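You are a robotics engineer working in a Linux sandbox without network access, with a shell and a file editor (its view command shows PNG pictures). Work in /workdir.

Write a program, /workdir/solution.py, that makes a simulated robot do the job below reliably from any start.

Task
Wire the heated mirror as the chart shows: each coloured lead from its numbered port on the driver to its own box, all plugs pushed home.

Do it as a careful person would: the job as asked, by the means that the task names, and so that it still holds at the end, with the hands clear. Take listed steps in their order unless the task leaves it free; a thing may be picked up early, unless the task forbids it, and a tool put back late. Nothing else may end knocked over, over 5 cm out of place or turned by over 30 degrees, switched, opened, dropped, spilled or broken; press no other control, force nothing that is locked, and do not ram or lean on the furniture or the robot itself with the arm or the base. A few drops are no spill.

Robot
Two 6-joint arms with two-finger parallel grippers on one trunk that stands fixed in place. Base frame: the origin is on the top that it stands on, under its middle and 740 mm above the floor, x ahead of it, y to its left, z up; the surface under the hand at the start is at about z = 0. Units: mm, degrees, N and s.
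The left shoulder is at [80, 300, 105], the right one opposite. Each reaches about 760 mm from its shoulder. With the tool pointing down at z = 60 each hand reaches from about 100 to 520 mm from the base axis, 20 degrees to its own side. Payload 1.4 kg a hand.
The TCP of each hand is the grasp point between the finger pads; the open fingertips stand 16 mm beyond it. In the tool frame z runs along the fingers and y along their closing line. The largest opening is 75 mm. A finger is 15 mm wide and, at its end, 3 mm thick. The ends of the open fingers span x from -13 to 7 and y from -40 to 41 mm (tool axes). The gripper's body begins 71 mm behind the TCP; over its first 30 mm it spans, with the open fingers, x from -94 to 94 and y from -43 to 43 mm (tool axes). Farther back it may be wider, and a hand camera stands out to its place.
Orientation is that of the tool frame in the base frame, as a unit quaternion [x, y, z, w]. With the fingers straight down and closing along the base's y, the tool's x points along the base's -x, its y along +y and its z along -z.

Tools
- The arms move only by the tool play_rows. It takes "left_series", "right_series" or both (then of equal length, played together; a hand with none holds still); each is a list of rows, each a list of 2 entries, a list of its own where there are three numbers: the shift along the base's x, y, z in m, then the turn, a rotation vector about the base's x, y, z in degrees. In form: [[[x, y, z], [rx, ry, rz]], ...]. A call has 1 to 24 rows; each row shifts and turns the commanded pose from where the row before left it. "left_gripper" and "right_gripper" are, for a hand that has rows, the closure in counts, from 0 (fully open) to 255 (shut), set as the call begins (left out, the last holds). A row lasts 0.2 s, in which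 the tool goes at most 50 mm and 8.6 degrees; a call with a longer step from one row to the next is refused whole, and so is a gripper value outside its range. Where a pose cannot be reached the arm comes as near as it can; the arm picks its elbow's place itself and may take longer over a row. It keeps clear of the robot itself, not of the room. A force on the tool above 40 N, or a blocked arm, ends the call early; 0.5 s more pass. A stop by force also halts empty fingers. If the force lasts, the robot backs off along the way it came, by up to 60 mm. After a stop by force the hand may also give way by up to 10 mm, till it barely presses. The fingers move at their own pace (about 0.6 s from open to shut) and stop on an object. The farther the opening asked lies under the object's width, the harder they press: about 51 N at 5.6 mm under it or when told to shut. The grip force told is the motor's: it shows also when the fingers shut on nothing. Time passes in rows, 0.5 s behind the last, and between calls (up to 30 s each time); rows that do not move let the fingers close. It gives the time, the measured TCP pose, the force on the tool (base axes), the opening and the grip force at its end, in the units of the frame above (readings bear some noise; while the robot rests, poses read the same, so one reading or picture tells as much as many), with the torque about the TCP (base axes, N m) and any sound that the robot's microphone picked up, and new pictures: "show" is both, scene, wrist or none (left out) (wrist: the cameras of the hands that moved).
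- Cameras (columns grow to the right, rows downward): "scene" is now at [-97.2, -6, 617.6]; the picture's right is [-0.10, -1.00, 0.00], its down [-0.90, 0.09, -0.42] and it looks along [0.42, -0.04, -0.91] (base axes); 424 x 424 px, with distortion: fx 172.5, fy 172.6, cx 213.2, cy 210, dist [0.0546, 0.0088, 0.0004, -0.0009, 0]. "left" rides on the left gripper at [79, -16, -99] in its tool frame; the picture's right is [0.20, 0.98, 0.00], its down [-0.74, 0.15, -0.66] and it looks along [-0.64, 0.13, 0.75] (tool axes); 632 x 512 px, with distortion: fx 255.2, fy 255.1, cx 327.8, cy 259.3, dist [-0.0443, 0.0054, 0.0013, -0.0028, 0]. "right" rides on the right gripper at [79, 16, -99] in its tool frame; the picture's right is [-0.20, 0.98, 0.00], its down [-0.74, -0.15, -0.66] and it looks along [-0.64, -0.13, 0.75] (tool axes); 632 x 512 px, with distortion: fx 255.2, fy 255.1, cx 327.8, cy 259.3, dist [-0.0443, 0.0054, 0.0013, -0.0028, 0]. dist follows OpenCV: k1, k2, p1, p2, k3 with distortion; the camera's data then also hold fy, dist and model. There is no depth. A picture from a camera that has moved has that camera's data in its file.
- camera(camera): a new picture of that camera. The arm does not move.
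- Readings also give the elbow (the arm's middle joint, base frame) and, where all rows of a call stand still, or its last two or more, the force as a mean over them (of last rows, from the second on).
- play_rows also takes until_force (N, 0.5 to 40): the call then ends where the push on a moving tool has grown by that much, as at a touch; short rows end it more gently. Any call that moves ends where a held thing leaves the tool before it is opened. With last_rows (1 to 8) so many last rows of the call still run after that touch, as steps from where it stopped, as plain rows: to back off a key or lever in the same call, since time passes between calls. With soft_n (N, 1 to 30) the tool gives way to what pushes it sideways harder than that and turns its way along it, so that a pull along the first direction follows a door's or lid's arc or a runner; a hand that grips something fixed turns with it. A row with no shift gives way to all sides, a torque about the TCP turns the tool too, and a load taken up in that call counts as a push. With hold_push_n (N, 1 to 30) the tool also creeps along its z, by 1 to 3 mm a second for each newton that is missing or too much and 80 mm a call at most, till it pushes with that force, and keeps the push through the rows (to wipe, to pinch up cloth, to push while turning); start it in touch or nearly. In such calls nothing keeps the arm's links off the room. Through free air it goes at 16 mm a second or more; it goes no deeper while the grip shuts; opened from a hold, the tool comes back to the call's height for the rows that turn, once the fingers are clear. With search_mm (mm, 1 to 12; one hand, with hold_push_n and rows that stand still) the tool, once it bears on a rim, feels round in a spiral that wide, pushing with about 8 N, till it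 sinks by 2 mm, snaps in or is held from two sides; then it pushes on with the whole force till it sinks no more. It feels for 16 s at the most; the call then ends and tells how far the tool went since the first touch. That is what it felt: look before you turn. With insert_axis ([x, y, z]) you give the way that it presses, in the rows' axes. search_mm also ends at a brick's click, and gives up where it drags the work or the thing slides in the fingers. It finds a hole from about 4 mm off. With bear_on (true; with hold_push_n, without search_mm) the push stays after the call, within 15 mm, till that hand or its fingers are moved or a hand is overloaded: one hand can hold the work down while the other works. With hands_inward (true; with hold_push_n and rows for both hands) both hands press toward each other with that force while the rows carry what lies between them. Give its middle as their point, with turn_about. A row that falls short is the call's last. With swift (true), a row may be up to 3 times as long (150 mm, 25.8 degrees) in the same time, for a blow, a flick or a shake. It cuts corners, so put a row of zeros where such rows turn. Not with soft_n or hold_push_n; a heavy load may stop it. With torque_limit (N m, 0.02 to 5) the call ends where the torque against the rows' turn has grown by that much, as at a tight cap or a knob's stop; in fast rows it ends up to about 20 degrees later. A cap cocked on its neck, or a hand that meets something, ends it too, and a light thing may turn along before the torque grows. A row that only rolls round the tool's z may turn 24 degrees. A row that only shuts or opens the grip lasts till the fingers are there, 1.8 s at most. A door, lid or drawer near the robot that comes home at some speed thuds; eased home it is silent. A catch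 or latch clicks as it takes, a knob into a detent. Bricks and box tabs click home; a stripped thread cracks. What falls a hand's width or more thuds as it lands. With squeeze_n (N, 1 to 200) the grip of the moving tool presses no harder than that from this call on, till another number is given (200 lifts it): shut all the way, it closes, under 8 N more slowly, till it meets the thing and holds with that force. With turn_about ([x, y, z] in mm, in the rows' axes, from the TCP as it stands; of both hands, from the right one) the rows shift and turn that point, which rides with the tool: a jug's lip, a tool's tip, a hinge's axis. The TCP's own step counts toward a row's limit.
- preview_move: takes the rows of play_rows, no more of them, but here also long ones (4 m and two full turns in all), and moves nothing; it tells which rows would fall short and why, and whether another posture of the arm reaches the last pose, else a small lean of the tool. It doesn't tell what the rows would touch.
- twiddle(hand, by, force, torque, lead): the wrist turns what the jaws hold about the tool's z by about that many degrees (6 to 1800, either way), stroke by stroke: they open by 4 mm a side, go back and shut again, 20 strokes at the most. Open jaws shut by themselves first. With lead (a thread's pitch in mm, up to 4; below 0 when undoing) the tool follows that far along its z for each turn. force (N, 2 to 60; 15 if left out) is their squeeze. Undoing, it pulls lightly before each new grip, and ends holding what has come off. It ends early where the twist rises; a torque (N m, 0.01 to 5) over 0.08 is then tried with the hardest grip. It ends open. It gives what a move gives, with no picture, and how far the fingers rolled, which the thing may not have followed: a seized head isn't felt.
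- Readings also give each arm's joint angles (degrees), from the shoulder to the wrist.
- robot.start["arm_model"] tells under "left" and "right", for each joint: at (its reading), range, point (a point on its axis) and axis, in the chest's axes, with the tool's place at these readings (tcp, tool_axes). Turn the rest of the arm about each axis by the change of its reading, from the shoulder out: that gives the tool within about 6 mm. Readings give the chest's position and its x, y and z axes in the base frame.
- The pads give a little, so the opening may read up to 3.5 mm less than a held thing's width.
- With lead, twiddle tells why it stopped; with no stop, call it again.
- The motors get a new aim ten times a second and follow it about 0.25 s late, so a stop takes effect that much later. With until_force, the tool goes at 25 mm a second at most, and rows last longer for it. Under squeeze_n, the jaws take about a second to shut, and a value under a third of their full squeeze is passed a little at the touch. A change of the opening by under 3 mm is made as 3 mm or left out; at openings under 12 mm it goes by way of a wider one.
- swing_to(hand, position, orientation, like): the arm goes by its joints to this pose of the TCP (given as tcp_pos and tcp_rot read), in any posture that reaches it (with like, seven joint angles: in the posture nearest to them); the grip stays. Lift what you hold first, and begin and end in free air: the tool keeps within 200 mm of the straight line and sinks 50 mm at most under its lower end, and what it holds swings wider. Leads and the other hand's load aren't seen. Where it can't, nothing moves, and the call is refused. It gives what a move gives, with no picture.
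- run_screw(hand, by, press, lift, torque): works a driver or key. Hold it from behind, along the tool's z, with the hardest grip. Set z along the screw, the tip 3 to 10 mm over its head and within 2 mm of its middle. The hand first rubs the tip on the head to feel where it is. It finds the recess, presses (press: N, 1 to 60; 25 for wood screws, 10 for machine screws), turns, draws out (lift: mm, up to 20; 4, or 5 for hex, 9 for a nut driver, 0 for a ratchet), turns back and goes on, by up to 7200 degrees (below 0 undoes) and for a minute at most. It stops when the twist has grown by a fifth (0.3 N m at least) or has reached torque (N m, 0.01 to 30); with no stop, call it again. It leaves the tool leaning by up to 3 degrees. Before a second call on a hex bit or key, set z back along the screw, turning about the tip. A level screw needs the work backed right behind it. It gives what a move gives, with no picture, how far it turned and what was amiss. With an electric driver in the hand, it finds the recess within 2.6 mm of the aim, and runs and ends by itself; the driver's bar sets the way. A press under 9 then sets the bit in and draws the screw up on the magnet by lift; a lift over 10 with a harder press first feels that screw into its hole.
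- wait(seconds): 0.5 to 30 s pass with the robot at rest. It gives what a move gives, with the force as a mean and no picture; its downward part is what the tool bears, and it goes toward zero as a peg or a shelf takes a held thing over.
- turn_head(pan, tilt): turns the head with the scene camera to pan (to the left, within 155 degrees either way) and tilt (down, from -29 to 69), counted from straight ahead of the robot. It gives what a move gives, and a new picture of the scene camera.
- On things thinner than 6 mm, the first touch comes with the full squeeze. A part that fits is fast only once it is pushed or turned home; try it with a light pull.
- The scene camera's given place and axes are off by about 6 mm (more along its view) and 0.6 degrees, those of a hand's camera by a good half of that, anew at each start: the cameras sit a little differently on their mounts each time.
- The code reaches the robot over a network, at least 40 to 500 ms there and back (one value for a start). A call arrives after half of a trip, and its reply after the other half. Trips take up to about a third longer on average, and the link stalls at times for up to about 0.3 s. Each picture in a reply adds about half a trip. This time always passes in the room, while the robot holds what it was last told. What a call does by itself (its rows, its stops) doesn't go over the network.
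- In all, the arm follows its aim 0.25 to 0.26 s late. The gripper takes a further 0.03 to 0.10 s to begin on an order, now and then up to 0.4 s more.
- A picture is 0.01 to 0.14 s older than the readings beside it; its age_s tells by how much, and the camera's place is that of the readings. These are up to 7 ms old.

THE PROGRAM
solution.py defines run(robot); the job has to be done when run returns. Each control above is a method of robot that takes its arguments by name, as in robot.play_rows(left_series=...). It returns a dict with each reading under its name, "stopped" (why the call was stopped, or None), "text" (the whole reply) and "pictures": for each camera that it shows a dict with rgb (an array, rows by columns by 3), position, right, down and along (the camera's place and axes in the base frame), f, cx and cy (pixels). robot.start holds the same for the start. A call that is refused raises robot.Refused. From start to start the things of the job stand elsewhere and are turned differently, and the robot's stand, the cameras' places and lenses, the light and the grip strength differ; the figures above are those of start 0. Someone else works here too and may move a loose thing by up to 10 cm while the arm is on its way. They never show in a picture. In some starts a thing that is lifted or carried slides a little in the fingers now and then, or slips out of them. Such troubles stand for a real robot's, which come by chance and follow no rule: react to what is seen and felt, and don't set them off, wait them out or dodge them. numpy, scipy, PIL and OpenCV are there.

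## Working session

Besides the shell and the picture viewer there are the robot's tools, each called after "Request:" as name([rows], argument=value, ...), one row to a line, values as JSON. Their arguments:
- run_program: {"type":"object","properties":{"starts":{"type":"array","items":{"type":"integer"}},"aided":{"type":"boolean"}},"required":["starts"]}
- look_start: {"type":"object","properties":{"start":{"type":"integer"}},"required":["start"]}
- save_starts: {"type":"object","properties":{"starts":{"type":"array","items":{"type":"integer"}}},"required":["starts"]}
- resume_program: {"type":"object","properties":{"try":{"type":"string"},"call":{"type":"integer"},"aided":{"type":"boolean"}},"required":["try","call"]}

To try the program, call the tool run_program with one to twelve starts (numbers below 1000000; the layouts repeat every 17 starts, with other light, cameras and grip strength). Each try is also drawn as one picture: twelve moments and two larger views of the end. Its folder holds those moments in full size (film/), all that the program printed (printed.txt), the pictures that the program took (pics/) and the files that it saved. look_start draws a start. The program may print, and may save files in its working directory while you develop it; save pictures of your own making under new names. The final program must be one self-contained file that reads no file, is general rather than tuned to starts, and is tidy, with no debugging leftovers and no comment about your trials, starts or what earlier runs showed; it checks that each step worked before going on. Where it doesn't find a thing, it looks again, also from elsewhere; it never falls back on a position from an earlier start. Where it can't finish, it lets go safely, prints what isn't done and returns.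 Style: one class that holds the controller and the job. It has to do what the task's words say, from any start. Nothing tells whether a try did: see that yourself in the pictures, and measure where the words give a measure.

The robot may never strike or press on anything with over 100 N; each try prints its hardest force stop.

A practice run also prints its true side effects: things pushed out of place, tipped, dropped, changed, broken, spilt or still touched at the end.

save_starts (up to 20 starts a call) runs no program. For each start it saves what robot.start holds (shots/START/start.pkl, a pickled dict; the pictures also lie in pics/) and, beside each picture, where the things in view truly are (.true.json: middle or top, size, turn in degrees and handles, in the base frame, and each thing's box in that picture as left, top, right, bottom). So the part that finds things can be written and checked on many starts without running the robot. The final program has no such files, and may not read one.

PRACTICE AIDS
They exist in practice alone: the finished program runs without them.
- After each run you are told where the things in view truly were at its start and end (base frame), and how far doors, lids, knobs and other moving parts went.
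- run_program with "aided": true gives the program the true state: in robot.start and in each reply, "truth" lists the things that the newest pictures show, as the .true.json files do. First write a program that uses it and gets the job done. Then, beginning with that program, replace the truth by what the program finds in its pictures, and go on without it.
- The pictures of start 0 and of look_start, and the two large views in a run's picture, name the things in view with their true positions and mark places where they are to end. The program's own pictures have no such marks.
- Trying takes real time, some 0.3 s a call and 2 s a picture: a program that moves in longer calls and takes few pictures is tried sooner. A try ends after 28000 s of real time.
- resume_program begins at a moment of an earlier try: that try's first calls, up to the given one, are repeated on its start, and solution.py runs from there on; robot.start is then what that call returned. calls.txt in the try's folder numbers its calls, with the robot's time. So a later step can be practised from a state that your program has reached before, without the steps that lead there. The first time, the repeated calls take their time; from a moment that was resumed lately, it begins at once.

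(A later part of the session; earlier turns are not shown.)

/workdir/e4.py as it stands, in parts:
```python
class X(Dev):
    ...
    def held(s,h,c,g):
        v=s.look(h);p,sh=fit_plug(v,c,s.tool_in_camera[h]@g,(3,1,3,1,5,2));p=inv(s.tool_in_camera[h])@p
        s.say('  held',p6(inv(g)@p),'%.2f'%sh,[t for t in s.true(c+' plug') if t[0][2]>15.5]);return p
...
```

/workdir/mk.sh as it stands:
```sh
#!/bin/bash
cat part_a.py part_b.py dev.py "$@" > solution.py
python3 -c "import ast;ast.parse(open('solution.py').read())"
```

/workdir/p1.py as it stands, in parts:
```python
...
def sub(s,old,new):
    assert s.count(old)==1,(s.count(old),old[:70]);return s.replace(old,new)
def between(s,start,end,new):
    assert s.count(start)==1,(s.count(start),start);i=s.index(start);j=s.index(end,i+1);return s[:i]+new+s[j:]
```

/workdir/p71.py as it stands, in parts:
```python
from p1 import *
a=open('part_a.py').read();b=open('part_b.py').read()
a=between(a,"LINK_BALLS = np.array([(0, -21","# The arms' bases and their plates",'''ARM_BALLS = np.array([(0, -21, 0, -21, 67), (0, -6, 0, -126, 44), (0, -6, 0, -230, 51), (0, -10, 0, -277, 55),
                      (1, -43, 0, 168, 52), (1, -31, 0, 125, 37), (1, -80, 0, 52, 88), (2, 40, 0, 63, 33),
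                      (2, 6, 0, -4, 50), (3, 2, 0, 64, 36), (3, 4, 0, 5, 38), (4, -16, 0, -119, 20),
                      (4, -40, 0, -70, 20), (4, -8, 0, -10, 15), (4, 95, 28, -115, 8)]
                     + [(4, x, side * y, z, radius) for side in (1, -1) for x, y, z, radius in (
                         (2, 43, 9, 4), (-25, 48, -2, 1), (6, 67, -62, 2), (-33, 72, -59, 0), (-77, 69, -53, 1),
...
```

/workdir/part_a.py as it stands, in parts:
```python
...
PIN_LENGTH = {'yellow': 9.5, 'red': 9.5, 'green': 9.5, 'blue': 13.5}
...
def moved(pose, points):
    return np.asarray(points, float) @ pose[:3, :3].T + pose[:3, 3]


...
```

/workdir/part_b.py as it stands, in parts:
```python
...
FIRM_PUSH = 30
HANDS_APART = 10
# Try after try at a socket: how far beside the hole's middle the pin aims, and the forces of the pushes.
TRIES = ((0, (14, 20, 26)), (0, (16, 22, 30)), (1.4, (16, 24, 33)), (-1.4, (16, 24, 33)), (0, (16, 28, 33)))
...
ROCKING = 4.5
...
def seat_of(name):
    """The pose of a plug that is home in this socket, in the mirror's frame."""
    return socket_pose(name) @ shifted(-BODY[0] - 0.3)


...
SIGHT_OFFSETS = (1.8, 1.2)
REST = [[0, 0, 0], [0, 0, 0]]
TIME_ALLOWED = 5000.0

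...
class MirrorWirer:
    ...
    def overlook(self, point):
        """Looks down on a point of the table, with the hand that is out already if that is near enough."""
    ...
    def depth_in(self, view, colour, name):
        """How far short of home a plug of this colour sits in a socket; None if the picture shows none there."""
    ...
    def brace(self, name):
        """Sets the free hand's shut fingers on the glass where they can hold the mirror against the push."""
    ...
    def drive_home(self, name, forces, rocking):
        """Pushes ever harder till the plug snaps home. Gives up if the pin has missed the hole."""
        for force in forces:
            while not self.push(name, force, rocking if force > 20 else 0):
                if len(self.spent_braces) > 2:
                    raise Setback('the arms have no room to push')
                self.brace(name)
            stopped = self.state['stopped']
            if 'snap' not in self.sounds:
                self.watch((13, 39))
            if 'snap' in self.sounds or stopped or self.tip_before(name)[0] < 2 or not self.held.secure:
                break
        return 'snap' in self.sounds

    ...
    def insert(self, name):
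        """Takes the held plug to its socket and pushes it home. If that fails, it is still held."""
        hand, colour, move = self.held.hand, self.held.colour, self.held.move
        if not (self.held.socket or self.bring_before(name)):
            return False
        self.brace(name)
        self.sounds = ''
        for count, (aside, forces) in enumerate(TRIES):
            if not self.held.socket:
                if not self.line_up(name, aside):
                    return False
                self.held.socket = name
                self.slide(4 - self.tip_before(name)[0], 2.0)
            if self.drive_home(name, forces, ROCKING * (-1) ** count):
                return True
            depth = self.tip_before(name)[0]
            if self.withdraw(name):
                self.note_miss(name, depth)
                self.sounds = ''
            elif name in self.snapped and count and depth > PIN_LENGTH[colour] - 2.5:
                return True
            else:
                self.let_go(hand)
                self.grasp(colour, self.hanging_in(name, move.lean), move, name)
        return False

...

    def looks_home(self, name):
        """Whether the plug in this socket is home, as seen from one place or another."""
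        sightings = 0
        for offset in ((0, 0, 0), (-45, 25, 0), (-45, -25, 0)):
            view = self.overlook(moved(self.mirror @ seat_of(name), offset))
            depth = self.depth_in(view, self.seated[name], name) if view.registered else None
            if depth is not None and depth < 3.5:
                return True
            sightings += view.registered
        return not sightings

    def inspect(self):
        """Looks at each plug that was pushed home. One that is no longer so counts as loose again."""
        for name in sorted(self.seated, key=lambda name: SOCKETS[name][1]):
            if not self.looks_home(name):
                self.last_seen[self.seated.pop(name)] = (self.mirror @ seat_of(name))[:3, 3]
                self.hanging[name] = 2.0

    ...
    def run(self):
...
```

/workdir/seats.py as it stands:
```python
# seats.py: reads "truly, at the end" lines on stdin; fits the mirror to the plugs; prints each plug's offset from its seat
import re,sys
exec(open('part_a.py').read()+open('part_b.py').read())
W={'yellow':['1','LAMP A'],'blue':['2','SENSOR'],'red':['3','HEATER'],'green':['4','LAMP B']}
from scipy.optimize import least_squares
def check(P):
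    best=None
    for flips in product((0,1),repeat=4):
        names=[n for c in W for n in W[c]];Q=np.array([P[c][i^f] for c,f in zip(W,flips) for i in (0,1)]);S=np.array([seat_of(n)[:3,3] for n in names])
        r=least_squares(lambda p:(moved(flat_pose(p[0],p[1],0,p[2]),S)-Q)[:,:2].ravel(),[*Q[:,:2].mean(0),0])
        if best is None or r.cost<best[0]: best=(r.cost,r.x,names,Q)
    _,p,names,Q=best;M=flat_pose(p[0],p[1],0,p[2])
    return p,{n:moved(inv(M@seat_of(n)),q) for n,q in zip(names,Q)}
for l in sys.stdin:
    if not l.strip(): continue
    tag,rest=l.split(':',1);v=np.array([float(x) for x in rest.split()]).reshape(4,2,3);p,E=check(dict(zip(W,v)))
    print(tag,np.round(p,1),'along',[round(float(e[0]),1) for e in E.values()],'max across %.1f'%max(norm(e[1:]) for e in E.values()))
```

```bash
cd /workdir && sed -n 380,720p part_a.py; cat dev.py; cat p1.py
```

```text
FINGER_PARTS = [np.array(FINGER_WAIST + [(-6, 0.2, 16.5), (-6, 3, 16.5), (6.5, 0.2, 16), (6.5, 3, 16)]),
                np.array(FINGER_WAIST + [(-50, 0.2, -60), (-50, 27, -60), (12, 0.2, -60), (12, 27, -60)])]
GRIPPER_BODY = box_corners((-200, -46, -200), (12, 46, -64))
FINGERTIP = np.array([-1.0, 0.0, 16.0])


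def gripper_solids(tool, gap):
    parts = [(part + [0, gap / 2, 0]) * [1, side, 1] for part in FINGER_PARTS for side in (1, -1)]
    return [ConvexHull(moved(tool, part)).equations for part in parts + [GRIPPER_BODY]]


def fit_fingers(view, guess, gap):
    """Fits the tool's pose in its camera's frame to the open fingers."""
    rows = []
    for side in (1, -1):
        points = (FINGER_OUTLINE + [0, gap / 2, 0]) * [1, side, 1]
        risings = [(-1, -side, 0.3)] * 3 + [(0, 0, 1)] + [(0, side, 0.2)] * 4
        for start, end, rising, count in zip(points, points[1:], risings, (10, 10, 5, 3, 3, 8, 6, 10)):
            rows += edge_samples(start, end, rising, 0, count)
    image, doubt = 0.7 * np.log(view.rgb.max(2) + 10), np.array([7, 7, 7, 0.35, 0.35, 0.35])
    fits = [fit_outline(view, image, np.array(rows), shifted(*offset) @ guess, (9, 6, 4, 3, 2), doubt, guess)
            for offset in product((-5, 0, 5), (-5, 0, 5), range(-18, 19, 6))]
    return max(fits, key=lambda fit: fit.good)


# ---------------------------------------------------------------- the mirror

def mirror_markings():
    """The pad's border and traces, the holes and the glass's rim. Channel 0 is brightness, 1 is orangeness."""
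    near, far, half = PAD
    z, w = GLASS_Z, TRACE_WIDTH / 2
    rows = edge_samples((far, -half, z), (far, half, z), (-1, 0, 0), 0, 30)
    rows += edge_samples((near, -half, z), (near, half, z), (1, 0, 0), 0, 30)
    for side in (1, -1):
        rows += edge_samples((near, side * half, z), (far, side * half, z), (0, -side, 0), 0, 26)
        rim_x, rim_y = side * GLASS_HALF[0], side * GLASS_HALF[1]
        rows += edge_samples((rim_x, -190, z), (rim_x, 190, z), (side, 0, 0), 1, 20)
        rows += edge_samples((-130, rim_y, z + 2), (130, rim_y, z + 2), (0, side, 0), 1, 14)
        for index in range(9):
            x = TRACE_FIRST - index * TRACE_PITCH
            rows += edge_samples((x + side * w, -82, z), (x + side * w, 82, z), (-side, 0, 0), 1, 12)
            y = TRACE_TURN * (1 if index % 2 else -1) + side * w
            if index < 8:
                rows += edge_samples((x - 3, y, z), (x - TRACE_PITCH + 3, y, z), (0, -side, 0), 1, 2)
    for name, (_, _, _, radius) in SOCKETS.items():
        pose = socket_pose(name)
        for angle in np.arange(8) * np.pi / 4:
            out = pose[:3, :3] @ [0, np.cos(angle), np.sin(angle)]
            rows.append([*(pose[:3, 3] + radius * out), *np.cross(pose[:3, 0], out), *out, 0])
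    return np.array(rows)


MARKINGS = mirror_markings()
BOX_SOLIDS = [ConvexHull(box_corners(low + 1.2, high - 1.2)).equations for low, high in BOXES]


def box_solids(pose):
    """The mirror's boxes, if it is at this pose."""
    return [faces @ inv(pose) for faces in BOX_SOLIDS]


def mirror_outline(view, pose):
    """The mirror's edges but for those that its boxes, the grippers or the leads cover."""
    eye = inv(pose)[:3, 3]
    boxes = np.concatenate([rounded_box_outline(low - [0, 0, 8], high, 3.0, eye, 12) for low, high in BOXES])
    outline = np.r_[MARKINGS, boxes[boxes[:, 2] > GLASS_Z + 3]]
    points = moved(pose, outline[:, :3])
    leads = cv2.dilate(np.max([colour_mask(view, colour) for colour in COLOURS], axis=0), np.ones((5, 5)))
    return outline[~hidden(BOX_SOLIDS, outline[:, :3], eye) & ~hidden(view.blinds, points, np.zeros(3))
                   & (sample(leads, project(view, points)) < 0.5)]


def mirror_image(view):
    red, blue = view.rgb[..., 0], view.rgb[..., 2]
    return np.dstack([np.log(view.rgb.mean(2) + 4), 2.5 * (red - blue) / (red + blue + 8)])


def fit_mirror(view, guess, spread):
    """Fits the mirror's pose in the camera's frame, sought up to spread mm round the guess; if far, also askew."""
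    image, outline, doubt = mirror_image(view), mirror_outline(view, guess), np.array([25, 25, 15, 5, 5, 5])
    offsets = np.arange(-spread, spread + 0.1, 6.5)
    starts = [guess @ shifted(x, y) for x in offsets for y in offsets if x or y]
    if spread > 20:
        trials = np.random.default_rng(0).normal(0, (3, 3, 3, 12, 12, 12), (450, 6))
        starts += [turned(*trial[:3]) @ shifted(*trial[3:]) @ guess for trial in trials]
    rough = [fit_outline(view, image, outline[::2], start, (8, 5, 3), doubt) for start in starts]
    starts = [guess] + [fit.pose for fit in sorted(rough, key=lambda fit: -fit.good)[:3]]
    fits = [fit_outline(view, image, outline, start, (6, 4, 3, 2), doubt) for start in starts]
    pose = max(fits, key=lambda fit: fit.good).pose
    return fit_outline(view, image, mirror_outline(view, pose), pose, (2, 1.5), doubt)


def spot_mirror(view):
    """The mirror's rough pose in the base frame, from a wide picture, and how well it matches, up to 1."""
    step = 5.0
    x, y = np.meshgrid(np.arange(-150, 760, step), np.arange(-760, 760, step), indexing='ij')
    rgb = sample(view.rgb, project(view, moved(inv(view.pose), np.dstack([x, y, np.full_like(x, GLASS_Z + 5)]))), 90)
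    wood = np.clip((rgb[..., 0] - rgb[..., 2]) / (0.25 * (rgb[..., 0] + rgb[..., 2])), 0, 1)
    light = rgb.mean(2) / np.median(rgb.mean(2)[wood > 0.7])
    seen = np.dstack([wood, np.clip(light, 0.6, 1.3) * (1 - wood) + wood]).astype(np.float32)
    offsets = np.arange(-280, 281, step)
    grid = np.dstack([*np.meshgrid(offsets, offsets, indexing='ij'), np.zeros((len(offsets),) * 2)])
    best = (0.0, None)
    for heading in range(-60, 61, 3):
        u, v, _ = np.moveaxis(moved(turned(z=-heading), grid), -1, 0)
        glass = (np.abs(u) < GLASS_HALF[0]) & (np.abs(v) < GLASS_HALF[1])
        white = (u > PAD[0]) & (u < PAD[1]) & (np.abs(v) < PAD[2])
        for low, high in BOXES:
            white |= (u > low[0]) & (u < high[0] + 20) & (v > low[1]) & (v < high[1])
        near = (np.abs(u) < GLASS_HALF[0] + 30) & (np.abs(v) < GLASS_HALF[1] + 30)
        template = np.dstack([~glass, np.where(white, 1.3, np.where(glass, 0.6, 1.0))]).astype(np.float32)
        template = (template - template[near].mean(0)) * near[..., None]
        match = cv2.matchTemplate(seen, template, cv2.TM_CCORR) / (template ** 2).sum()
        _, score, _, (column, row) = cv2.minMaxLoc(match)
        if score > best[0]:
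            best = (score, np.array([x[row, 0] + 280, y[0, column] + 280, heading]))
    return best[1], best[0]


# ---------------------------------------------------------------- plugs

BODY_CORNERS = box_corners(0.4 - BODY, BODY - 0.4)
ROUND = np.array([[0, np.cos(angle), np.sin(angle)] for angle in np.arange(8) * np.pi / 4])


def taper(start, end, start_radius, end_radius):
    return np.r_[ROUND * start_radius + [start, 0, 0], ROUND * end_radius + [end, 0, 0]]


TAIL = taper(-BODY[0], -BODY[0] - 20, 3.6, 1.9)


def covered(view, pose, solid, pixels, margin):
    """Which pixels lie within margin of a convex solid's picture."""
    hull = cv2.convexHull(project(view, moved(pose, solid)).astype(np.float32))
    return np.array([cv2.pointPolygonTest(hull, (float(u), float(v)), True) > -margin for u, v in pixels], bool)


def plug_outline(view, pose, colour):
    """The silhouette of a plug's body but for what its tail, its pin or the gripper covers."""
    outline = rounded_box_outline(0.45 - BODY, BODY - 0.45, 1.2, inv(pose)[:3, 3], 1.5)
    pixels = project(view, moved(pose, outline[:, :3]))
    unseen = covered(view, pose, TAIL, pixels, 1.0) | hidden(view.blinds, moved(pose, outline[:, :3]), np.zeros(3))
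    if inv(pose)[0, 3] > BODY[0]:
        unseen |= covered(view, pose, taper(BODY[0], BODY[0] + PIN_LENGTH[colour], 2.7, 2.7), pixels, 1.0)
    return outline[~unseen]


def fit_plug(view, colour, guess, doubt, reaches=(5, 4, 3, 2, 1.5)):
    """Fits a plug's pose in the camera's frame."""
    strength = colour_strength(view, colour)
    level = np.median(sample(strength, project(view, moved(guess, BODY_CORNERS * 0.4))))
    image = 0.4 * np.minimum(strength / max(level, 12), 1.5)
    doubt = np.array(doubt, float)
    rough = fit_outline(view, image, plug_outline(view, guess, colour), guess, reaches[:-2], doubt).pose
    return fit_outline(view, image, plug_outline(view, rough, colour), rough, reaches[-2:], doubt, guess)


def plug_likeness(view, colour, pose, slack):
    """How well a plug's shape at this pose matches the colour mask, and the best shift of it in pixels."""
    solids = [project(view, moved(pose, solid)) for solid in (BODY_CORNERS, TAIL)]
    pin = project(view, moved(pose, taper(BODY[0] + 2, BODY[0] + 12, 3, 3)))
    low = np.floor(np.concatenate(solids + [pin]).min(0)) - 4
    size = (np.ceil(np.concatenate(solids + [pin]).max(0)) + 4 - low).astype(int)
    if size.max() > 260:
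        return -1.0, np.zeros(2)

    def drawn(points):
        corners = cv2.convexHull(np.round((points - low) * 8).astype(np.int32))
        return cv2.fillConvexPoly(np.zeros(size[::-1], np.uint8), corners, 255, cv2.LINE_8, 3) > 0

    body, tail = drawn(solids[0]), drawn(solids[1])
    shape = body | tail
    rim = (cv2.dilate(body.astype(np.uint8), np.ones((7, 7))) > 0) | drawn(pin)
    template = (shape - 0.6 * (rim & ~shape)).astype(np.float32)
    patch = cv2.warpAffine(colour_mask(view, colour), np.array([[1, 0, slack - low[0]], [0, 1, slack - low[1]]]),
                           tuple(int(side) + 2 * slack for side in size))
    match = cv2.matchTemplate(patch, template, cv2.TM_CCORR)
    _, best, _, place = cv2.minMaxLoc(match)
    return (2 * best - shape.sum()) / body.sum(), np.array(place) - slack


def height_of(pose):
    """How high the middle of a plug that is turned like this lies above the ground."""
    return 1.3 + (BODY - 1.3) @ np.abs(pose[2, :3])


def resting(view, pose, ground):
    """A plug's pose, moved along the line of sight till the plug rests on the ground."""
    eye, height = view.camera[:3, 3], ground + height_of(pose)
    return frame(pose[:3, :3], eye + (pose[:3, 3] - eye) * (height - eye[2]) / (pose[2, 3] - eye[2]))


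def steadied(view, sightings):
    """The last sighting of a lying plug, with the pitch that all of them agree on. Most plugs lie flat."""
    plug, pitch = sightings[-1], np.median([pitch_of(pose) for pose in sightings])
    change = pitch ** 3 / (pitch ** 2 + 20) - pitch_of(plug)
    return resting(view, plug @ turned(y=change), plug[2, 3] - height_of(plug))


def fit_lying(view, colour, guess, ground, doubt):
    """Fits a plug that rests on the ground, where its cord may have tipped or rolled it. Poses are in the base frame."""
    plugs = []
    for roll in (0, 30, -30):
        pose = unrolled(guess) @ turned(x=roll)
        for _ in range(3):
            pose = resting(view, pose if roll else unrolled(pose), ground)
            fit = fit_plug(view, colour, inv(view.camera) @ pose, (8, 8, doubt, 15 if roll else 2, 6, 15))
            pose = view.camera @ fit.pose
        plugs.append(SimpleNamespace(pose=unrolled(resting(view, pose, ground) if roll else pose),
                                     share=fit.share - (0.05 if roll else 0),
                                     likeness=plug_likeness(view, colour, fit.pose, 1)[0]))
        if plugs[0].share > 0.75 and plugs[0].likeness > 0.5:
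            break
    return max(plugs, key=lambda plug: plug.share + plug.likeness)


def find_plugs(view, colour, grounds):
    """The plugs of a colour that lie in view, best first.

    grounds(view, pixel) lists the heights of what may be under a plug there, each with how far it may be off.
    """
    camera, mask = view.camera, colour_mask(view, colour)
    depth = cv2.GaussianBlur(cv2.distanceTransform((mask > 0.5).astype(np.uint8), cv2.DIST_L2, 5), (0, 0), 1.0)
    rows, columns = np.nonzero((depth >= cv2.dilate(depth, np.ones((5, 5)))) & (depth > 1.8))
    if not len(rows):
        return []
    peaks = np.c_[columns, rows].astype(float)
    places = on_plane(view, camera, peaks, GLASS_Z + 4)
    distances = norm(places - camera[:3, 3], axis=1)
    radii = depth[rows, columns] * moved(inv(camera), places)[:, 2] / view.f[0]
    order = [i for i in np.argsort(distances - 20 * radii) if 3.6 < radii[i] < 16 and distances[i] < 480]
    plugs, tried = [], []
    for index in order:
        if len(tried) >= 10 or any(norm(places[index] - other) < 12 for other in tried):
            continue
        tried.append(places[index])
        for ground, doubt in grounds(view, peaks[index]):
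            place = on_plane(view, camera, peaks[index], ground + BODY[2])[0]
            slack = int(2 + 7 * view.f[0] / distances[index])
            tries = [(*plug_likeness(view, colour, inv(camera) @ flat_pose(*place, heading), slack), heading)
                     for heading in range(0, 360, 12)]
            likeness, offset, heading = max(tries, key=lambda item: item[0])
            if likeness > 0.05:
                place = on_plane(view, camera, peaks[index] + offset, ground + BODY[2])[0]
                plugs.append(fit_lying(view, colour, flat_pose(*place, heading), ground, doubt))
    plugs = sorted((plug for plug in plugs if plug.share > 0.5 and plug.likeness > 0.4),
                   key=lambda plug: -plug.share - plug.likeness)
    return [plug for i, plug in enumerate(plugs) if not any(in_line(view, plug.pose, other.pose) for other in plugs[:i])]


def in_line(view, pose, other):
    """Whether two plugs' places are the same as seen from the camera."""
    eye = view.camera[:3, 3]
    return norm(np.cross(other[:3, 3] - eye, pose[:3, 3] - eye)) < 13 * norm(pose[:3, 3] - eye)


def trace_cord(view, colour, plug, lengths):
    """Places on a lying plug's cord at these lengths behind its middle, as far as the picture shows it."""
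    pixels = np.argwhere(colour_mask(view, colour) > 0.35)[:, ::-1]
    points = np.nan_to_num(on_plane(view, view.camera, pixels, BOARD_Z), nan=1e4)
    local = moved(inv(plug), points)
    points = points[(norm(local, axis=1) < max(lengths)) & (np.abs(local[:, :2]) > (28, 14)).any(1)]
    points = np.r_[[moved(plug, (-30, 0, 0))[:2]], 2 * np.unique(np.round(points[:, :2] / 2), axis=0)]
    tree = cKDTree(points)
    for gap in (12.0, 25.0, 45.0):
        along, before = dijkstra(tree.sparse_distance_matrix(tree, gap).tocsr(), indices=0, return_predecessors=True)
        path = [np.where(np.isfinite(along), along, 0).argmax()]
        if along[path[0]] > 90:
            break
    while path[0]:
        path.insert(0, before[path[0]])
    lengths = [length - 30 for length in lengths if length - 30 < along[path[-1]]]
    places = np.array([np.interp(lengths, along[path], points[path, axis]) for axis in (0, 1)]).T
    return points[tree.query(places)[1]]


def spot_plugs(view, colour):
    """Rough places of small blobs of a colour within the arms' reach, from a wide picture, best first."""
    mask = colour_mask(view, colour)
    blobs = cv2.GaussianBlur(mask, (0, 0), 1.3) - 1.5 * cv2.GaussianBlur(mask, (0, 0), 6)
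    rows, columns = np.nonzero((blobs >= cv2.dilate(blobs, np.ones((5, 5)))) & (blobs > 0.08))
    order = np.argsort(-blobs[rows, columns])
    places = on_plane(view, view.pose, np.c_[columns, rows][order], 15) if len(order) else []
    return [place[:2] for place in places if -50 < place[0] < 470 and abs(place[1]) < 850]


# ---------------------------------------------------------------- the chart
# It is drawn as a map of the mirror. Where the lines meet its labels, in port spacings to the right and down:

CHART_LABELS = {'LAMP A': (-3.8, 0), '1': (-1.5, 0), '2': (-0.5, 0), '3': (0.5, 0), '4': (1.5, 0), 'LAMP B': (3.8, 0),
                'HEATER': (-2.9, 4.3), 'SENSOR': (2.9, 4.3)}
LINE_TINTS = {'yellow': (0.24, -0.97), 'red': (1.0, 0.0), 'green': (-0.77, -0.64), 'blue': (-0.45, 0.89)}


def drawn_lines(view, colour):
    """The two end pixels of each thin line of a colour on a white ground, longest first."""
    ground = cv2.medianBlur(np.clip(view.rgb, 0, 255).astype(np.uint8), 11).astype(np.float32) + 1
    white = (ground.min(2) > 0.8 * ground.max(2)) & (ground.min(2) > 60)
    tint = cv2.GaussianBlur(np.log(view.rgb / ground), (0, 0), 0.7)
    tint, shade = tint[..., ::2] - tint[..., 1:2], -tint.min(2)
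    amount = tint @ np.array(LINE_TINTS[colour])
    drawn = (amount > 0.05) & (amount > 0.85 * norm(tint, axis=2)) & (shade > 0.08) & (amount > 0.25 * shade)
    points = np.argwhere(drawn & white)[:, ::-1]
    if len(points) < 12:
        return []
    tree = cKDTree(points)
    graph = tree.sparse_distance_matrix(tree, 9.0).tocsr()
    _, labels = connected_components(graph)
    lines = []
    for label in np.nonzero(np.bincount(labels) >= 20)[0]:
        ends = [np.argmax(labels == label)]
        for _ in range(2):
            lengths = np.where(labels == label, dijkstra(graph, indices=ends[-1]), 0)
            ends.append(lengths.argmax())
        lines.append((amount[points[labels == label, 1], points[labels == label, 0]].sum(), points[ends[1:]]))
    return [ends for _, ends in sorted(lines, key=lambda line: -line[0])[:5]]


def read_chart(view):
    """Each colour's port and box, or None if no four lines in the picture fit the chart's labels."""
    names = list(CHART_LABELS)
    anchors = np.c_[list(CHART_LABELS.values()), np.ones(8)]
    best, wiring = 0.22, None
    for lines in product(*(drawn_lines(view, colour) for colour in COLOURS)):
        rays = rays_of(view, view.pose, np.concatenate(lines))
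        ends = -rays[:, 1:] / (rays @ [0.95, 0, -0.3])[:, None]
        order = np.argsort(ends[:, 1])
        order = np.r_[sorted(order[:6], key=lambda i: ends[i, 0]), sorted(order[6:], key=lambda i: ends[i, 0])]
        mapping = np.linalg.lstsq(np.c_[ends[order], np.ones(8)], anchors, rcond=None)[0]
        miss = np.sqrt(((np.c_[ends[order], np.ones(8)] @ mapping - anchors) ** 2).sum(1).mean())
        joined = {colour: sorted(names[i] for i in np.nonzero(order // 2 == index)[0])
                  for index, colour in enumerate(COLOURS)}
        if miss < best and all(port.isdigit() and not box.isdigit() for port, box in joined.values()):
            best, wiring = miss, joined
    return wiring


import pickle, time as _time, traceback
np.set_printoptions(precision=1, suppress=True, linewidth=200)
def p6(T): return np.r_[T[:3,3],Rotation.from_matrix(T[:3,:3]).as_euler('xyz',degrees=True)]
class Stream:
    def append(s,e):
        with open('looks.pkl','ab') as f: pickle.dump(e,f)
class Dev(MirrorWirer):
    def __init__(s,robot):
        super().__init__(robot); s.n=0; s.looks=Stream(); s.snaps={}; s.truth=robot.start.get('truth',[]); s.t0=_time.time(); s.ref=np.eye(4); s.npv=0
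    def say(s,*a):
        with open('trace.txt','a') as f: print('%3d %4.0f'%(s.n,s.state['time']),*a,file=f)
    def call(s,name,**k):
        try: o=super().call(name,**k)
        except Setback as e: s.say('REFUSED',e); raise
        s.n+=1
        if o.get('truth'): s.truth=o['truth']
        if o.get('pictures'): s.pic=o['pictures']
        if o.get('stopped'): s.say('STOP',o['stopped'][:160])
        if o.get('heard'): s.say('HEARD',o['heard'])
        odd=[l for l in o.get('text','').split('\n') if l.strip() and not l.startswith(('right_','left_','right joints','left joints','chest','head','time','stop','heard','picture','scene'))]
        if odd and name=='play_rows': s.say('TEXT',str(odd)[:300])
        if name=='preview_move' and 'short' in o['text'] and not getattr(s,'quiet',0): s.say('    preview',re.sub(r'row [\d, ]+\(','(',o['text'].replace('\n',' '))[:110])
        if name=='turn_head': s.looks.append(dict(n=s.n,hand='scene',pic=s.packed('scene')))
        return o
    def packed(s,c):
        pic=dict(s.pic[c]); pic['rgb']=cv2.imencode('.jpg',pic['rgb'],[cv2.IMWRITE_JPEG_QUALITY,97,cv2.IMWRITE_JPEG_SAMPLING_FACTOR,cv2.IMWRITE_JPEG_SAMPLING_FACTOR_444])[1]; return pic
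    def true(s,name,near=None):
        T=[t for t in s.truth if t['name']==name]
        if near is not None: T=sorted(T,key=lambda t:norm(np.array(t['centre'])-near))[:1]
        return [(*map(int,t['centre']),t.get('yaw'),t.get('tilt')) for t in T]
    def look(s,hand,spread=(13,)):
        b=s.tool(hand); v=super().look(hand,spread); s.view=v
        s.say('    look',hand[0],'%d %.2f'%(v.fit.good,v.fit.share) if spread else '-','' if v.registered else 'NOREG','corr',p6(inv(b)@s.tool(hand)),'F',s.state[hand+'_force'],'gap',s.gap(hand))
        s.looks.append(dict(n=s.n,hand=hand,pic=s.packed(hand),camera=v.camera,mirror=s.mirror,tic=s.tool_in_camera[hand],gap=s.gap(hand),reg=v.registered,truth=s.truth,held=dict(vars(s.held)) if s.held else None,seated=dict(s.seated),state={k:x for k,x in s.state.items() if k not in('pictures','truth','text')}))
        return v
    def follow(s,view,colour,expected,within):
        p=super().follow(view,colour,expected,within);s.say('   plug',p6(p),s.true(colour+' plug',p[:3,3])) if p is not None else s.say('LOST',colour,p6(expected),s.true(colour+' plug'));return p
    def seek(s,colour):
        n=s.n;p=super().seek(colour);s.say('  seek',colour,'calls',s.n-n,p6(inv(s.mirror)@p)[[0,1,2,4,5]],s.true(colour+' plug',p[:3,3]));return p
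    def fit_held(s,view,near):
        f=super().fit_held(view,near);s.heldtxt='none' if f is None else str(p6(f)[[0,1,2,4]]);return f
    def watch(s,spreads=None):
        r=super().watch(spreads);p=inv(s.mirror)@s.held_plug();T=s.true(s.held.colour+' plug',(s.mirror@p)[:3,3]);M=[t for t in s.truth if t['name']=='heated mirror'];tr=''
        if M: s.M=flat_pose(*M[0]['centre'][:2],0,M[0]['yaw']+90)
        if T and hasattr(s,'M'): tr=moved(inv(s.M@s.ref),T[0][:3])
        s.say('   at',p6(inv(s.ref)@p),'true',tr,T[0][4] if T else '','held',s.heldtxt,'' if s.held.secure else 'INSECURE %s'%moved(inv(s.held.pose),FINGERTIP),'' if s.view.registered else 'NOREG');return r
    def grasp(s,colour,plug,move,socket=None):
        n=s.n;super().grasp(colour,plug,move,socket);s.say('  took',move.hand,move.index,'gap',s.gap(move.hand),'calls',s.n-n,'REGRIP' if socket else '',moved(inv(s.held.pose),FINGERTIP))
    def withdraw(s,name):
        r=super().withdraw(name);s.say('   FREE' if r else '   STUCK');return r
    def note_miss(s,name,depth):
        super().note_miss(name,depth);s.say('   felt %.1f depth %.1f'%(s.held.felt,depth))
    def carry(s,goal):
        s.high=0;super().carry(goal)
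        if s.high: s.say('   CARRIED HIGH')
    def arch(s,hand,goal,height=TRAVEL_Z):
        if height==TRAVEL_Z: s.high=1
        return super().arch(hand,goal,height)
    def line_up(s,*a):
        r=super().line_up(*a)
        if not r: s.say('   LINEUP FAILED')
        return r
    def advance(s,colour,name):
        s.snaps[s.n]=pickle.dumps({k:v for k,v in vars(s).items() if k in KEEP});s.say('ADVANCE',colour,name)
        if s.n>MAXCALLS: raise RuntimeError('too many calls')
        super().advance(colour,name)
    def push(s,name,force,rock):
        n=s.n;s.quiet=True;r=super().push(name,force,rock);s.quiet=False;s.say('   push',force,s.sounds,'' if r else 'NOROOM','' if s.n-n==2 else 'reduced %d'%(s.n-n-2));return r
    def brace(s,name):
        n=s.n;super().brace(name);h=OTHER[s.held.hand];s.say('   braced',h,moved(inv(s.mirror)@s.tool(h),FINGERTIP),'tilt %.0f'%np.degrees(np.arccos(-s.tool(h)[2,2])),'calls',s.n-n)
    def depth_in(s,view,colour,name):
        d=super().depth_in(view,colour,name)
        if d is not None or name in s.seated: s.say('   depth',colour,name,d and round(d,1))
        return d
    def weigh_endings(s,name):
        n=s.n;s.quiet=True;super().weigh_endings(name);s.quiet=False
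        if s.n>n: s.say(' endings',name,s.endings[name].costs,s.endings[name].leans,'calls',s.n-n)
    def find_brace(s,*a):
        q=getattr(s,'quiet',0);s.quiet=True;r=super().find_brace(*a);s.quiet=q;return r
    def plan(s,colour,plug,*e):
        M=super().plan(colour,plug,*e);name=e[0];s.planned=getattr(s,'planned',None)
        if s.planned==s.n: return M
        s.planned=s.n;i=int(np.argmin([m.cost for m in M]));m=M[i]
        s.say(' plan',colour,name,'from',p6(inv(s.mirror)@plug)[[0,1,5]],np.array([x.cost for x in M]),i,('END lean %d'%m.lean) if m.ends else p6(m.spot)[[0,1,5]]);return M
    def tow(s,colour,plug):
        s.say('NOTE TOW',colour,p6(inv(s.mirror)@plug)[[0,1,5]]);super().tow(colour,plug);s.say('  towed',s.true(colour+' plug'))
    def play(s,hand,rows,closure=None):
        super().play(hand,rows,closure)
        if getattr(s,'hp',None) is not None: s.hp=s.hp+np.sum([r[0] for r in rows],0)*1000;s.lags.append(norm(s.read_pose(hand)[:3,3]-s.hp))
    def haul(s,hand,goals):
        s.hp=s.read_pose(hand)[:3,3];s.lags=[]
        try: r=super().haul(hand,goals)
        finally: s.hp=None
        s.say('   haul','ok' if r else 'SNAG',len(s.lags),'maxlag %.0f'%max(s.lags));return r
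    def plan_tow(s,colour,plug):
        m=super().plan_tow(colour,plug);s.say('   towplan',m.hand,'len',m.length,'cost %.1f'%m.cost,p6(inv(s.mirror)@m.hold)[[0,1,2,5]],p6(m.spot)[[0,1,5]]);return m
    def slacken(s):
        s.say('   slacken gap',s.gap(s.held.hand),p6(inv(s.mirror)@s.held_plug()));super().slacken()
    def lay(s):
        s.ref=s.held.move.spot;s.say('LAY',s.held.colour,s.held.hand,s.held.move.index,p6(s.ref)[[0,1,5]]);super().lay()
    def insert(s,name):
        m=s.held.move;s.ref=seat_of(name);s.say('INSERT',s.held.colour,s.held.hand,m.index,name,'lean',m.lean,'mirror',s.estimate[12:],s.true('heated mirror'));r=super().insert(name);s.say('SEATED' if r else 'FAILED',name,s.estimate[12:]);return r
    def inspect(s):
        s.snaps[s.n]=pickle.dumps({k:v for k,v in vars(s).items() if k in KEEP});s.say('INSPECT');super().inspect()
    def recover(s):
        import sys;s.say('SETBACK',sys.exc_info()[1]);s.backs=getattr(s,'backs',0)+1
        if s.backs>MAXBACK or s.n>MAXCALLS: raise RuntimeError('too many setbacks')
        super().recover()
    def save(s):
        s.say('END',len(s.seated),'real %.0f s cpu %.0f'%(_time.time()-s.t0,_time.process_time()));pickle.dump(s.snaps,open('snaps.pkl','wb'))
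import re
KEEP=('estimate','covariance','residual','tool_in_camera','held','wiring','origins','last_seen','failures','fumbles','seated','cords','order','snapped','hanging','endings','laid','tows')
RESUMES=[];MAXBACK=12;MAXCALLS=1700
def run(robot):
    s=Dev(robot)
    try:
        RESUME=min(RESUMES,key=lambda r:abs(r[2]-robot.start['time'])) if robot.start['time']>5 else None
        if RESUME:
            vars(s).update(pickle.loads(pickle.load(open('/workdir/runs/%s/snaps.pkl'%RESUME[0],'rb'))[RESUME[1]]));s.n=RESUME[1];s.survey=lambda:None
        s.run()
    except Exception: s.say('CRASH',traceback.format_exc()[-700:].replace('\n',' | '));print('CRASH',traceback.format_exc()[-80:])
    finally:s.save()
import re
def sub(s,old,new):
    assert s.count(old)==1,(s.count(old),old[:70]);return s.replace(old,new)
def between(s,start,end,new):
    assert s.count(start)==1,(s.count(start),start);i=s.index(start);j=s.index(end,i+1);return s[:i]+new+s[j:]
```

```bash
cd /workdir && cat t74.py; ls runs | tail -30; python3 t74.py runs/040_start42 runs/039_start44 runs/039_start40 2>&1 | tail -40; grep -n "INSPECT\|depth" runs/040_start42/trace.txt | tail -20; tail -5 runs/040_start42/calls.txt; ls e*.py | tail -5
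```

```text
# true seat offsets at the end of complete runs, against what the inspection read
import sys,glob,pickle,re,os
src=open('seats.py').read();exec(src[:src.index('for l in sys.stdin')])
def stream(p):
    with open(p,'rb') as f:
        while True:
            try: yield pickle.load(f)
            except EOFError: return
for r in sorted(sum([glob.glob('runs/%s_*'%a) for a in sys.argv[1:]],[])):
    tr=open(r+'/trace.txt').read()
    if 'END 8' not in tr or 'INSPECT' not in tr: continue
    n0=int(re.findall(r'(\d+) +\d+ INSPECT',tr)[-1]);P={}
    for e in stream(r+'/looks.pkl'):
        if e['n']>=n0 and 'truth' in e:
            for n in SOCKETS:
                c=[k for k in W if n in W[k]][0]
                for t in e['truth']:
                    if t['name']==c+' plug' and norm(np.array(t['centre'])-(e['mirror']@seat_of(n))[:3,3])<25: P[n]=t['centre']
    if len(P)<8: print(r,'only',len(P));continue
    p,E=check({c:[P[n] for n in W[c]] for c in W})
    read={m[0]:m[1] for m in re.findall(r'depth \w+ (.+?) (-?[\d.]+|None)\n',tr[tr.rindex('INSPECT'):])}
    print(r[5:],' '.join('%5.1f/%-4s'%(-(E[n][0]-(2 if n in W['blue'] else 0)),read.get(n,'?')) for n in E))
032_start28
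032_start31
032_start32
035_start27
036_start27
037_start32
038_start32
039_start18
039_start35
039_start37
039_start39
039_start40
039_start41
039_start42
039_start44
039_start45
039_start49
040_start39
040_start41
040_start42
040_start45
040_start51
040_start53
040_start55
040_start60
040_start63
040_start64
040_start65
040_start67
041_start41
470:701 1244 INSPECT
472:705 1256    depth green LAMP B -1.2
474:707 1259    depth blue SENSOR -0.5
476:709 1262    depth green 4 0.4
478:711 1264    depth red 3 2.8
480:713 1266    depth blue 2 -0.7
482:715 1268    depth yellow 1 -0.6
484:717 1271    depth red HEATER -0.8
486:719 1274    depth yellow LAMP A -0.9
716 1271.2 s play_rows
717 1271.5 s camera
718 1274.0 s play_rows
719 1274.3 s camera
720 1279.9 s play_rows
e6.py
e7.py
e8.py
e9.py
ev.py
```

```bash
cd /workdir && cat > p72.py <<'EOF'
from p1 import *
s=open('part_b.py').read()
s=sub(s,"HANDS_APART = 10\n","HANDS_APART = 2\n")
s=between(s,"    def looks_home(self, name):","    def inspect(self):",'''    def looks_home(self, name):
        """Whether the plug in this socket is home. If one picture does not show that, it is seen from elsewhere too."""
        depths = []
        for offset in ((0, 0, 0), (-45, 25, 0), (-45, -25, 0)):
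            view = self.overlook(moved(self.mirror @ seat_of(name), offset))
            depths += [self.depth_in(view, self.seated[name], name)] if view.registered else []
            measured = [depth for depth in depths if depth is not None]
            if measured and np.median(measured) < HOME_WITHIN:
                return True
        return not depths

''')
s=sub(s,"REST = [[0, 0, 0], [0, 0, 0]]\n","HOME_WITHIN = 1.0\nREST = [[0, 0, 0], [0, 0, 0]]\n")
s=sub(s,'''        self.brace(name)
        self.sounds = ''
        for count, (aside, forces) in enumerate(TRIES):
''','''        self.brace(name)
        self.sounds = ''
        if self.held.socket and name in self.snapped:
            self.drive_home(name, TRIES[0][1], ROCKING)
            return True
        for count, (aside, forces) in enumerate(TRIES):
''')
s=sub(s,'''            elif name in self.snapped and count and depth > PIN_LENGTH[colour] - 2.5:
                return True
''','')
s=sub(s,'''        """Takes the held plug to its socket and pushes it home. If that fails, it is still held."""
''','''        """Takes the held plug to its socket and pushes it home. If that fails, it is still held.

        One that has snapped in before but stands out a little is just pressed again.
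        """
''')
open('part_b.py','w').write(s)
EOF
python3 p72.py && grep -n "ADVANCE\|INSPECT" runs/040_start42/trace.txt | tail -3; sed -n 700,703p runs/040_start42/calls.txt; cat e9.py | head; ls e*.py; grep -n "INSPECT" runs/039_start44/trace.txt runs/039_start40/trace.txt; grep -A20 INSPECT runs/039_start44/trace.txt | grep depth;  grep -A20 INSPECT runs/039_start40/trace.txt | grep depth
```

```text
416:622 1108 ADVANCE red HEATER
435:658 1163 ADVANCE red HEATER
470:701 1244 INSPECT
700 1243.0 s play_rows
701 1244.3 s play_rows
702 1249.9 s play_rows
703 1251.4 s play_rows

def run(robot):
    s=Dev(robot);s.quiet=True;s.park('left');s.park('right');rng=np.random.default_rng(1);out=[];h='right';B=arm_base(h)
    while len(out)<700:
        kind=rng.choice([0,0,0,1,2]);z=rng.uniform(-20,150)
        if kind==0: a=rng.uniform(-30,100);u=turned(z=a)[:3,0];P=np.array([(*(B+u*r)[:2],z) for r in np.arange(310,119,-10)])
        elif kind==1: y=rng.uniform(-160,120);P=np.array([(x,y,z) for x in np.arange(200,9,-10)])
        else: x=rng.uniform(40,220);P=np.array([(x,y,z) for y in np.arange(40,231,10)])
        t=rng.uniform(0,50);d=rng.uniform(0,2*np.pi);R=turned(t*np.cos(d),t*np.sin(d),0)@turned(z=heading_of(P[10]-B)+rng.uniform(-110,110))@turned(y=180)
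        T=np.array([frame(R[:3,:3],p) for p in P]);q=joints_for(h,T);ok=room_in(q).min(1)>4;n=np.argmin(np.r_[ok,False])
e1.py
e10.py
e11.py
e12.py
e2.py
e3.py
e33.py
e4.py
e5.py
e6.py
e7.py
e8.py
e9.py
ev.py
runs/039_start44/trace.txt:663:1104 1475 INSPECT
runs/039_start40/trace.txt:590:904 1273 INSPECT
1106 1478    depth green LAMP B -0.1
1108 1480    depth blue SENSOR 2.7
1110 1482    depth green 4 -0.5
1112 1484    depth red 3 -0.6
1114 1486    depth blue 2 -0.8
1118 1499    depth yellow 1 -0.8
1120 1502    depth red HEATER 1.3
1122 1504    depth yellow LAMP A -0.1
908 1285    depth green LAMP B -0.1
910 1287    depth blue SENSOR 0.4
912 1290    depth green 4 -0.3
914 1292    depth red 3 0.6
916 1294    depth blue 2 -0.3
918 1296    depth yellow 1 -0.0
922 1308    depth red HEATER 4.0
924 1310    depth red HEATER 2.8
926 1312    depth yellow LAMP A -0.8
```

```bash
cd /workdir && sed -n 1103,1105p runs/039_start44/calls.txt; cat > e13.py <<'EOF'
RESUMES=[('040_start42',701,1244.3),('039_start44',1104,1475),('039_start40',904,1273)]
EOF
./mk.sh e13.py
```

```text
1103 1473.6 s play_rows
1104 1474.9 s play_rows
1105 1477.8 s play_rows
```

Request:
resume_program(try="040_start42", call=701, aided=true)

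```text
start 42: the program ran to its end; ended at 1503 s after 139 calls; force stops 1, the hardest at 40 N; side effects: none; picture: runs/042_start42/film.png
truly, at the start (base frame, mm): yellow lead middle [371.0, -586.0, 11.0]; yellow plug middle [259.0, -536.0, 15.0], turned -104.0 degrees; yellow plug middle [249.0, -577.0, 15.0], turned -104.0 degrees; blue lead middle [402.0, 255.0, 11.0]; blue plug middle [277.0, 260.0, 15.0], turned -82.0 degrees; blue plug middle [283.0, 218.0, 15.0], turned -82.0 degrees; red lead middle [351.0, -667.0, 11.0]; red plug middle [239.0, -618.0, 15.0], turned -104.0 degrees; red plug middle [229.0, -659.0, 15.0], turned -104.0 degrees; green lead middle [413.0, 172.0, 11.0]; green plug middle [291.0, 177.0, 15.0], turned -82.0 degrees; green plug middle [296.0, 135.0, 15.0], turned -82.0 degrees; lead board middle [378.0, 210.0, 4.0], turned -82.0 degrees; heated mirror middle [321.0, -173.0, 27.0], turned -86.0 degrees; wiring chart middle [630.0, 195.0, 133.0], turned -90.0 degrees; small red t-shirt middle [612.0, -190.0, 22.0], its own corners (two of the hem, then the upper outer ends) [[561.0, -213.0, 3.0], [616.0, -184.0, 2.0], [644.0, -252.0, 1.0], [568.0, -75.0, 2.0]], the middle of its top edge [657.0, -155.0, 2.0], 22% lying open
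truly, at the end (base frame, mm): yellow lead middle [287.0, -60.0, 32.0]; yellow plug middle [382.0, -106.0, 34.0], turned 95.0 degrees; yellow plug middle [375.0, -14.0, 34.0], turned 108.0 degrees; blue lead middle [247.0, -159.0, 20.0]; blue plug middle [251.0, -300.0, 34.0], turned 6.0 degrees; blue plug middle [388.0, -148.0, 34.0], turned 96.0 degrees; red lead middle [253.0, -195.0, 44.0]; red plug middle [389.0, -190.0, 33.0], turned 96.0 degrees; red plug middle [229.0, -67.0, 34.0], turned 4.0 degrees; green lead middle [280.0, -285.0, 37.0]; green plug middle [404.0, -323.0, 34.0], turned 95.0 degrees; green plug middle [392.0, -232.0, 34.0], turned 96.0 degrees; cable board middle [332.0, -619.0, 4.0], turned -104.0 degrees; lead board middle [378.0, 210.0, 4.0], turned -82.0 degrees
Setback: something keeps the fingers from the red plug
All plugs are home.
```

```bash
cd /workdir && cut -c1-220 runs/042_start42/trace.txt | grep -v "    look"; cat seats.py
```

```text
701 1244 INSPECT
705 1256    depth green LAMP B -1.1
707 1259    depth blue SENSOR 0.1
709 1262    depth green 4 0.3
711 1264    depth red 3 2.7
713 1266    depth red 3 3.0
715 1268    depth red 3 2.6
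717 1270    depth blue 2 -0.7
719 1273    depth yellow 1 -1.0
721 1276    depth red HEATER -1.1
723 1278    depth yellow LAMP A -1.1
723 1278 ADVANCE red 3
723 1278  plan red 3 from [ 61.5 -21.    0. ] [1.1 1.7 1.3 inf 1.6 inf 1.7 1.2 inf inf inf 1.2 1.2 inf] 0 END lean -20
737 1310 SETBACK something keeps the fingers from the red plug
739 1318 ADVANCE red 3
739 1318  plan red 3 from [ 61.5 -21.   -0. ] [1.8 1.7 1.3 inf 1.6 inf 1.7 1.2 inf inf inf 1.2 1.2 inf] 12 END lean 0
752 1338   took right 12 gap 12.2 calls 9 REGRIP [-7.5  0.  -5.2]
752 1338 INSERT red right 12 3 lean 0 mirror [ 319.9 -167.5    7. ] [(324, -174, 27, -85.0, 0)]
757 1350    braced left [ 10.  120.1  14.2] tilt 30 calls 5
759 1355    push 14   
760 1355    at [-1.9  0.5 -0.   0.5  0.2 -0. ] true [-3.1 -0.3  1. ] 91 held none  
762 1362    push 20   
763 1362    at [-1.8  0.4 -0.1  0.6  0.2  0. ] true [-3.1 -0.3  1. ] 91 held none  
765 1365 STOP stopped in row 11 (right hand): the force on the tool passed its limit at 40 N (the readings are from after the stop); the commanded pose is now the measured on
765 1365    push 26   
766 1365    at [-0.9  0.7 -1.   0.7 -3.1 -0.5] true [-2.1 -0.4  0. ] 94 held none  
766 1365 SEATED 3 [ 320.  -167.6    7. ]
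770 1376 INSPECT
772 1378    depth green LAMP B -1.0
774 1381    depth blue SENSOR -0.7
776 1384    depth green 4 0.5
778 1386    depth red 3 2.2
780 1388    depth red 3 2.9
782 1390    depth red 3 2.2
784 1393    depth blue 2 -0.5
786 1395    depth yellow 1 -1.0
788 1398    depth red HEATER -0.8
790 1401    depth yellow LAMP A -0.8
790 1401 ADVANCE red 3
790 1401  plan red 3 from [ 61.5 -21.    0. ] [1.1 1.7 1.3 inf 1.6 inf 1.7 1.2 inf inf inf 1.2 1.7 inf] 0 END lean -20
805 1434   took left 0 gap 12.0 calls 9 REGRIP [-4.   0.  -4.5]
805 1434 INSERT red left 0 3 lean -20 mirror [ 321.2 -168.6    7.1] [(324, -174, 27, -85.0, 0)]
809 1441    braced right [   9.2 -161.7   13.2] tilt 12 calls 4
811 1447    push 14   
812 1447    at [ -2.6   0.7  -0.4 -20.4  -2.3   1. ] true [-2.2 -1.4 -1. ] 94 held [-2.5 -0.3  1.3 -5.8]  
814 1453    push 20   
815 1453    at [ -0.5   0.8  -0.5 -20.3  -2.3   1.1] true [-0.1 -0.6  0. ] 94 held [-2.6 -0.3  1.1 -5.5]  
817 1459    push 26   
818 1459    at [ -0.3   0.9   0.1 -20.1  -3.2   1.2] true [-0.1 -0.6  0. ] 93 held [-2.8 -0.3  1.  -2.5]  
818 1459 SEATED 3 [ 320.5 -169.5    7. ]
821 1466 INSPECT
825 1479    depth green LAMP B -1.3
827 1482    depth blue SENSOR 0.1
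829 1484    depth green 4 0.4
831 1487    depth red 3 -0.2
833 1489    depth blue 2 -0.5
835 1491    depth yellow 1 -1.0
837 1494    depth red HEATER -1.0
839 1497    depth yellow LAMP A -0.9
839 1497 SETBACK None
840 1503 END 8 real 415 s cpu 32
# seats.py: reads "truly, at the end" lines on stdin; fits the mirror to the plugs; prints each plug's offset from its seat
import re,sys
exec(open('part_a.py').read()+open('part_b.py').read())
W={'yellow':['1','LAMP A'],'blue':['2','SENSOR'],'red':['3','HEATER'],'green':['4','LAMP B']}
from scipy.optimize import least_squares
def check(P):
    best=None
    for flips in product((0,1),repeat=4):
        names=[n for c in W for n in W[c]];Q=np.array([P[c][i^f] for c,f in zip(W,flips) for i in (0,1)]);S=np.array([seat_of(n)[:3,3] for n in names])
        r=least_squares(lambda p:(moved(flat_pose(p[0],p[1],0,p[2]),S)-Q)[:,:2].ravel(),[*Q[:,:2].mean(0),0])
        if best is None or r.cost<best[0]: best=(r.cost,r.x,names,Q)
    _,p,names,Q=best;M=flat_pose(p[0],p[1],0,p[2])
    return p,{n:moved(inv(M@seat_of(n)),q) for n,q in zip(names,Q)}
for l in sys.stdin:
    if not l.strip(): continue
    tag,rest=l.split(':',1);v=np.array([float(x) for x in rest.split()]).reshape(4,2,3);p,E=check(dict(zip(W,v)))
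    print(tag,np.round(p,1),'along',[round(float(e[0]),1) for e in E.values()],'max across %.1f'%max(norm(e[1:]) for e in E.values()))
```

```bash
cd /workdir && cat > lint.py <<'EOF'
import ast,sys,re,collections,builtins
src=open(sys.argv[1]).read();T=ast.parse(src)
for i,l in enumerate(src.split('\n'),1):
    if len(l)>120 or l!=l.rstrip(): print('LONG',i,len(l),l.strip()[:150])
used=collections.Counter(n.id for n in ast.walk(T) if isinstance(n,ast.Name) and isinstance(n.ctx,ast.Load))
attr=collections.Counter(n.attr for n in ast.walk(T) if isinstance(n,ast.Attribute) and isinstance(n.ctx,ast.Load))
top=set()
for n in T.body:
    if isinstance(n,(ast.Import,ast.ImportFrom)): top|={(a.asname or a.name) for a in n.names}
    elif isinstance(n,(ast.FunctionDef,ast.ClassDef)): top.add(n.name)
    elif isinstance(n,ast.Assign): top|={m.id for t in n.targets for m in ast.walk(t) if isinstance(m,ast.Name)}
print('unused top',[n for n in top if not used[n]])
C=[n for n in T.body if isinstance(n,ast.ClassDef) and n.name=='MirrorWirer'][0]
print('unused methods',[m.name for m in C.body if isinstance(m,ast.FunctionDef) and not attr[m.name]])
print('unused attrs',{n.attr for n in ast.walk(T) if isinstance(n,ast.Attribute) and isinstance(n.ctx,ast.Store) and not attr[n.attr]})
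kw={k.arg for n in ast.walk(T) if isinstance(n,ast.Call) and getattr(n.func,'id','')=='SimpleNamespace' for k in n.keywords}
print('unused fields',[k for k in kw if not attr[k]])
meths={m.name for m in C.body if isinstance(m,ast.FunctionDef)}|{n.attr for n in ast.walk(C) if isinstance(n,ast.Attribute) and isinstance(n.ctx,ast.Store)}
print('unknown self.',{n.attr for n in ast.walk(C) if isinstance(n,ast.Attribute) and getattr(n.value,'id','')=='self' and n.attr not in meths})
def funcs(B):
    for n in B:
        if isinstance(n,ast.FunctionDef): yield n
        elif isinstance(n,ast.ClassDef): yield from funcs(n.body)
for f in funcs(T.body):
    st={n.id for n in ast.walk(f) if isinstance(n,ast.Name) and isinstance(n.ctx,ast.Store)}|{a.arg for n in ast.walk(f) if isinstance(n,ast.arguments) for a in n.args+n.kwonlyargs+[x for x in (n.vararg,n.kwarg) if x]}|{n.name for n in ast.walk(f) if isinstance(n,(ast.FunctionDef,ast.ExceptHandler)) and n is not f and n.name}
    ld={n.id for n in ast.walk(f) if isinstance(n,ast.Name) and isinstance(n.ctx,ast.Load)}
    if st-ld-{'_','self'}: print('unused local',f.name,st-ld-{'_','self'})
    if ld-st-top-set(dir(builtins)): print('UNDEFINED',f.name,ld-st-top-set(dir(builtins)))
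EOF
cat > mkfinal.sh <<'EOF'
#!/bin/bash
cat part_a.py part_b.py > final.py
printf '\n\ndef run(robot):\n    MirrorWirer(robot).run()\n' >> final.py
python3 lint.py final.py
EOF
chmod +x mkfinal.sh; ./mkfinal.sh
```

```text
LONG 581 121 """Fits a plug that rests on the ground, where its cord may have tipped or rolled it. Poses are in the base frame."""
LONG 628 121 return [plug for i, plug in enumerate(plugs) if not any(in_line(view, plug.pose, other.pose) for other in plugs[:i])]
LONG 1159 121 found = [pose for pose in self.loose_in(self.overlook(place), colour) if norm(pose[:2, 3] - place[:2]) < 190]
LONG 1293 122 modelled = np.array([[self.ending_cost(grip, name, lean, braces[grip.hand]) for lean in LEANS] for grip in GRIPS])
LONG 1302 123 self.endings[name] = SimpleNamespace(mirror=self.mirror, costs=costs.min(1), leans=np.take(LEANS, costs.argmin(1)))
LONG 1410 126 sight=-sight / norm(sight), sightings=[], felt=0.0, trust=0.2 if view.registered else 0.6,
LONG 1588 125 return moved(inv(self.mirror @ socket_pose(name)) @ self.held_plug(), (BODY[0] + PIN_LENGTH[self.held.colour], 0, 0))
unused top ['run', 'linear_sum_assignment']
unused methods ['__init__']
unused attrs set()
unused fields []
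unknown self. set()
```

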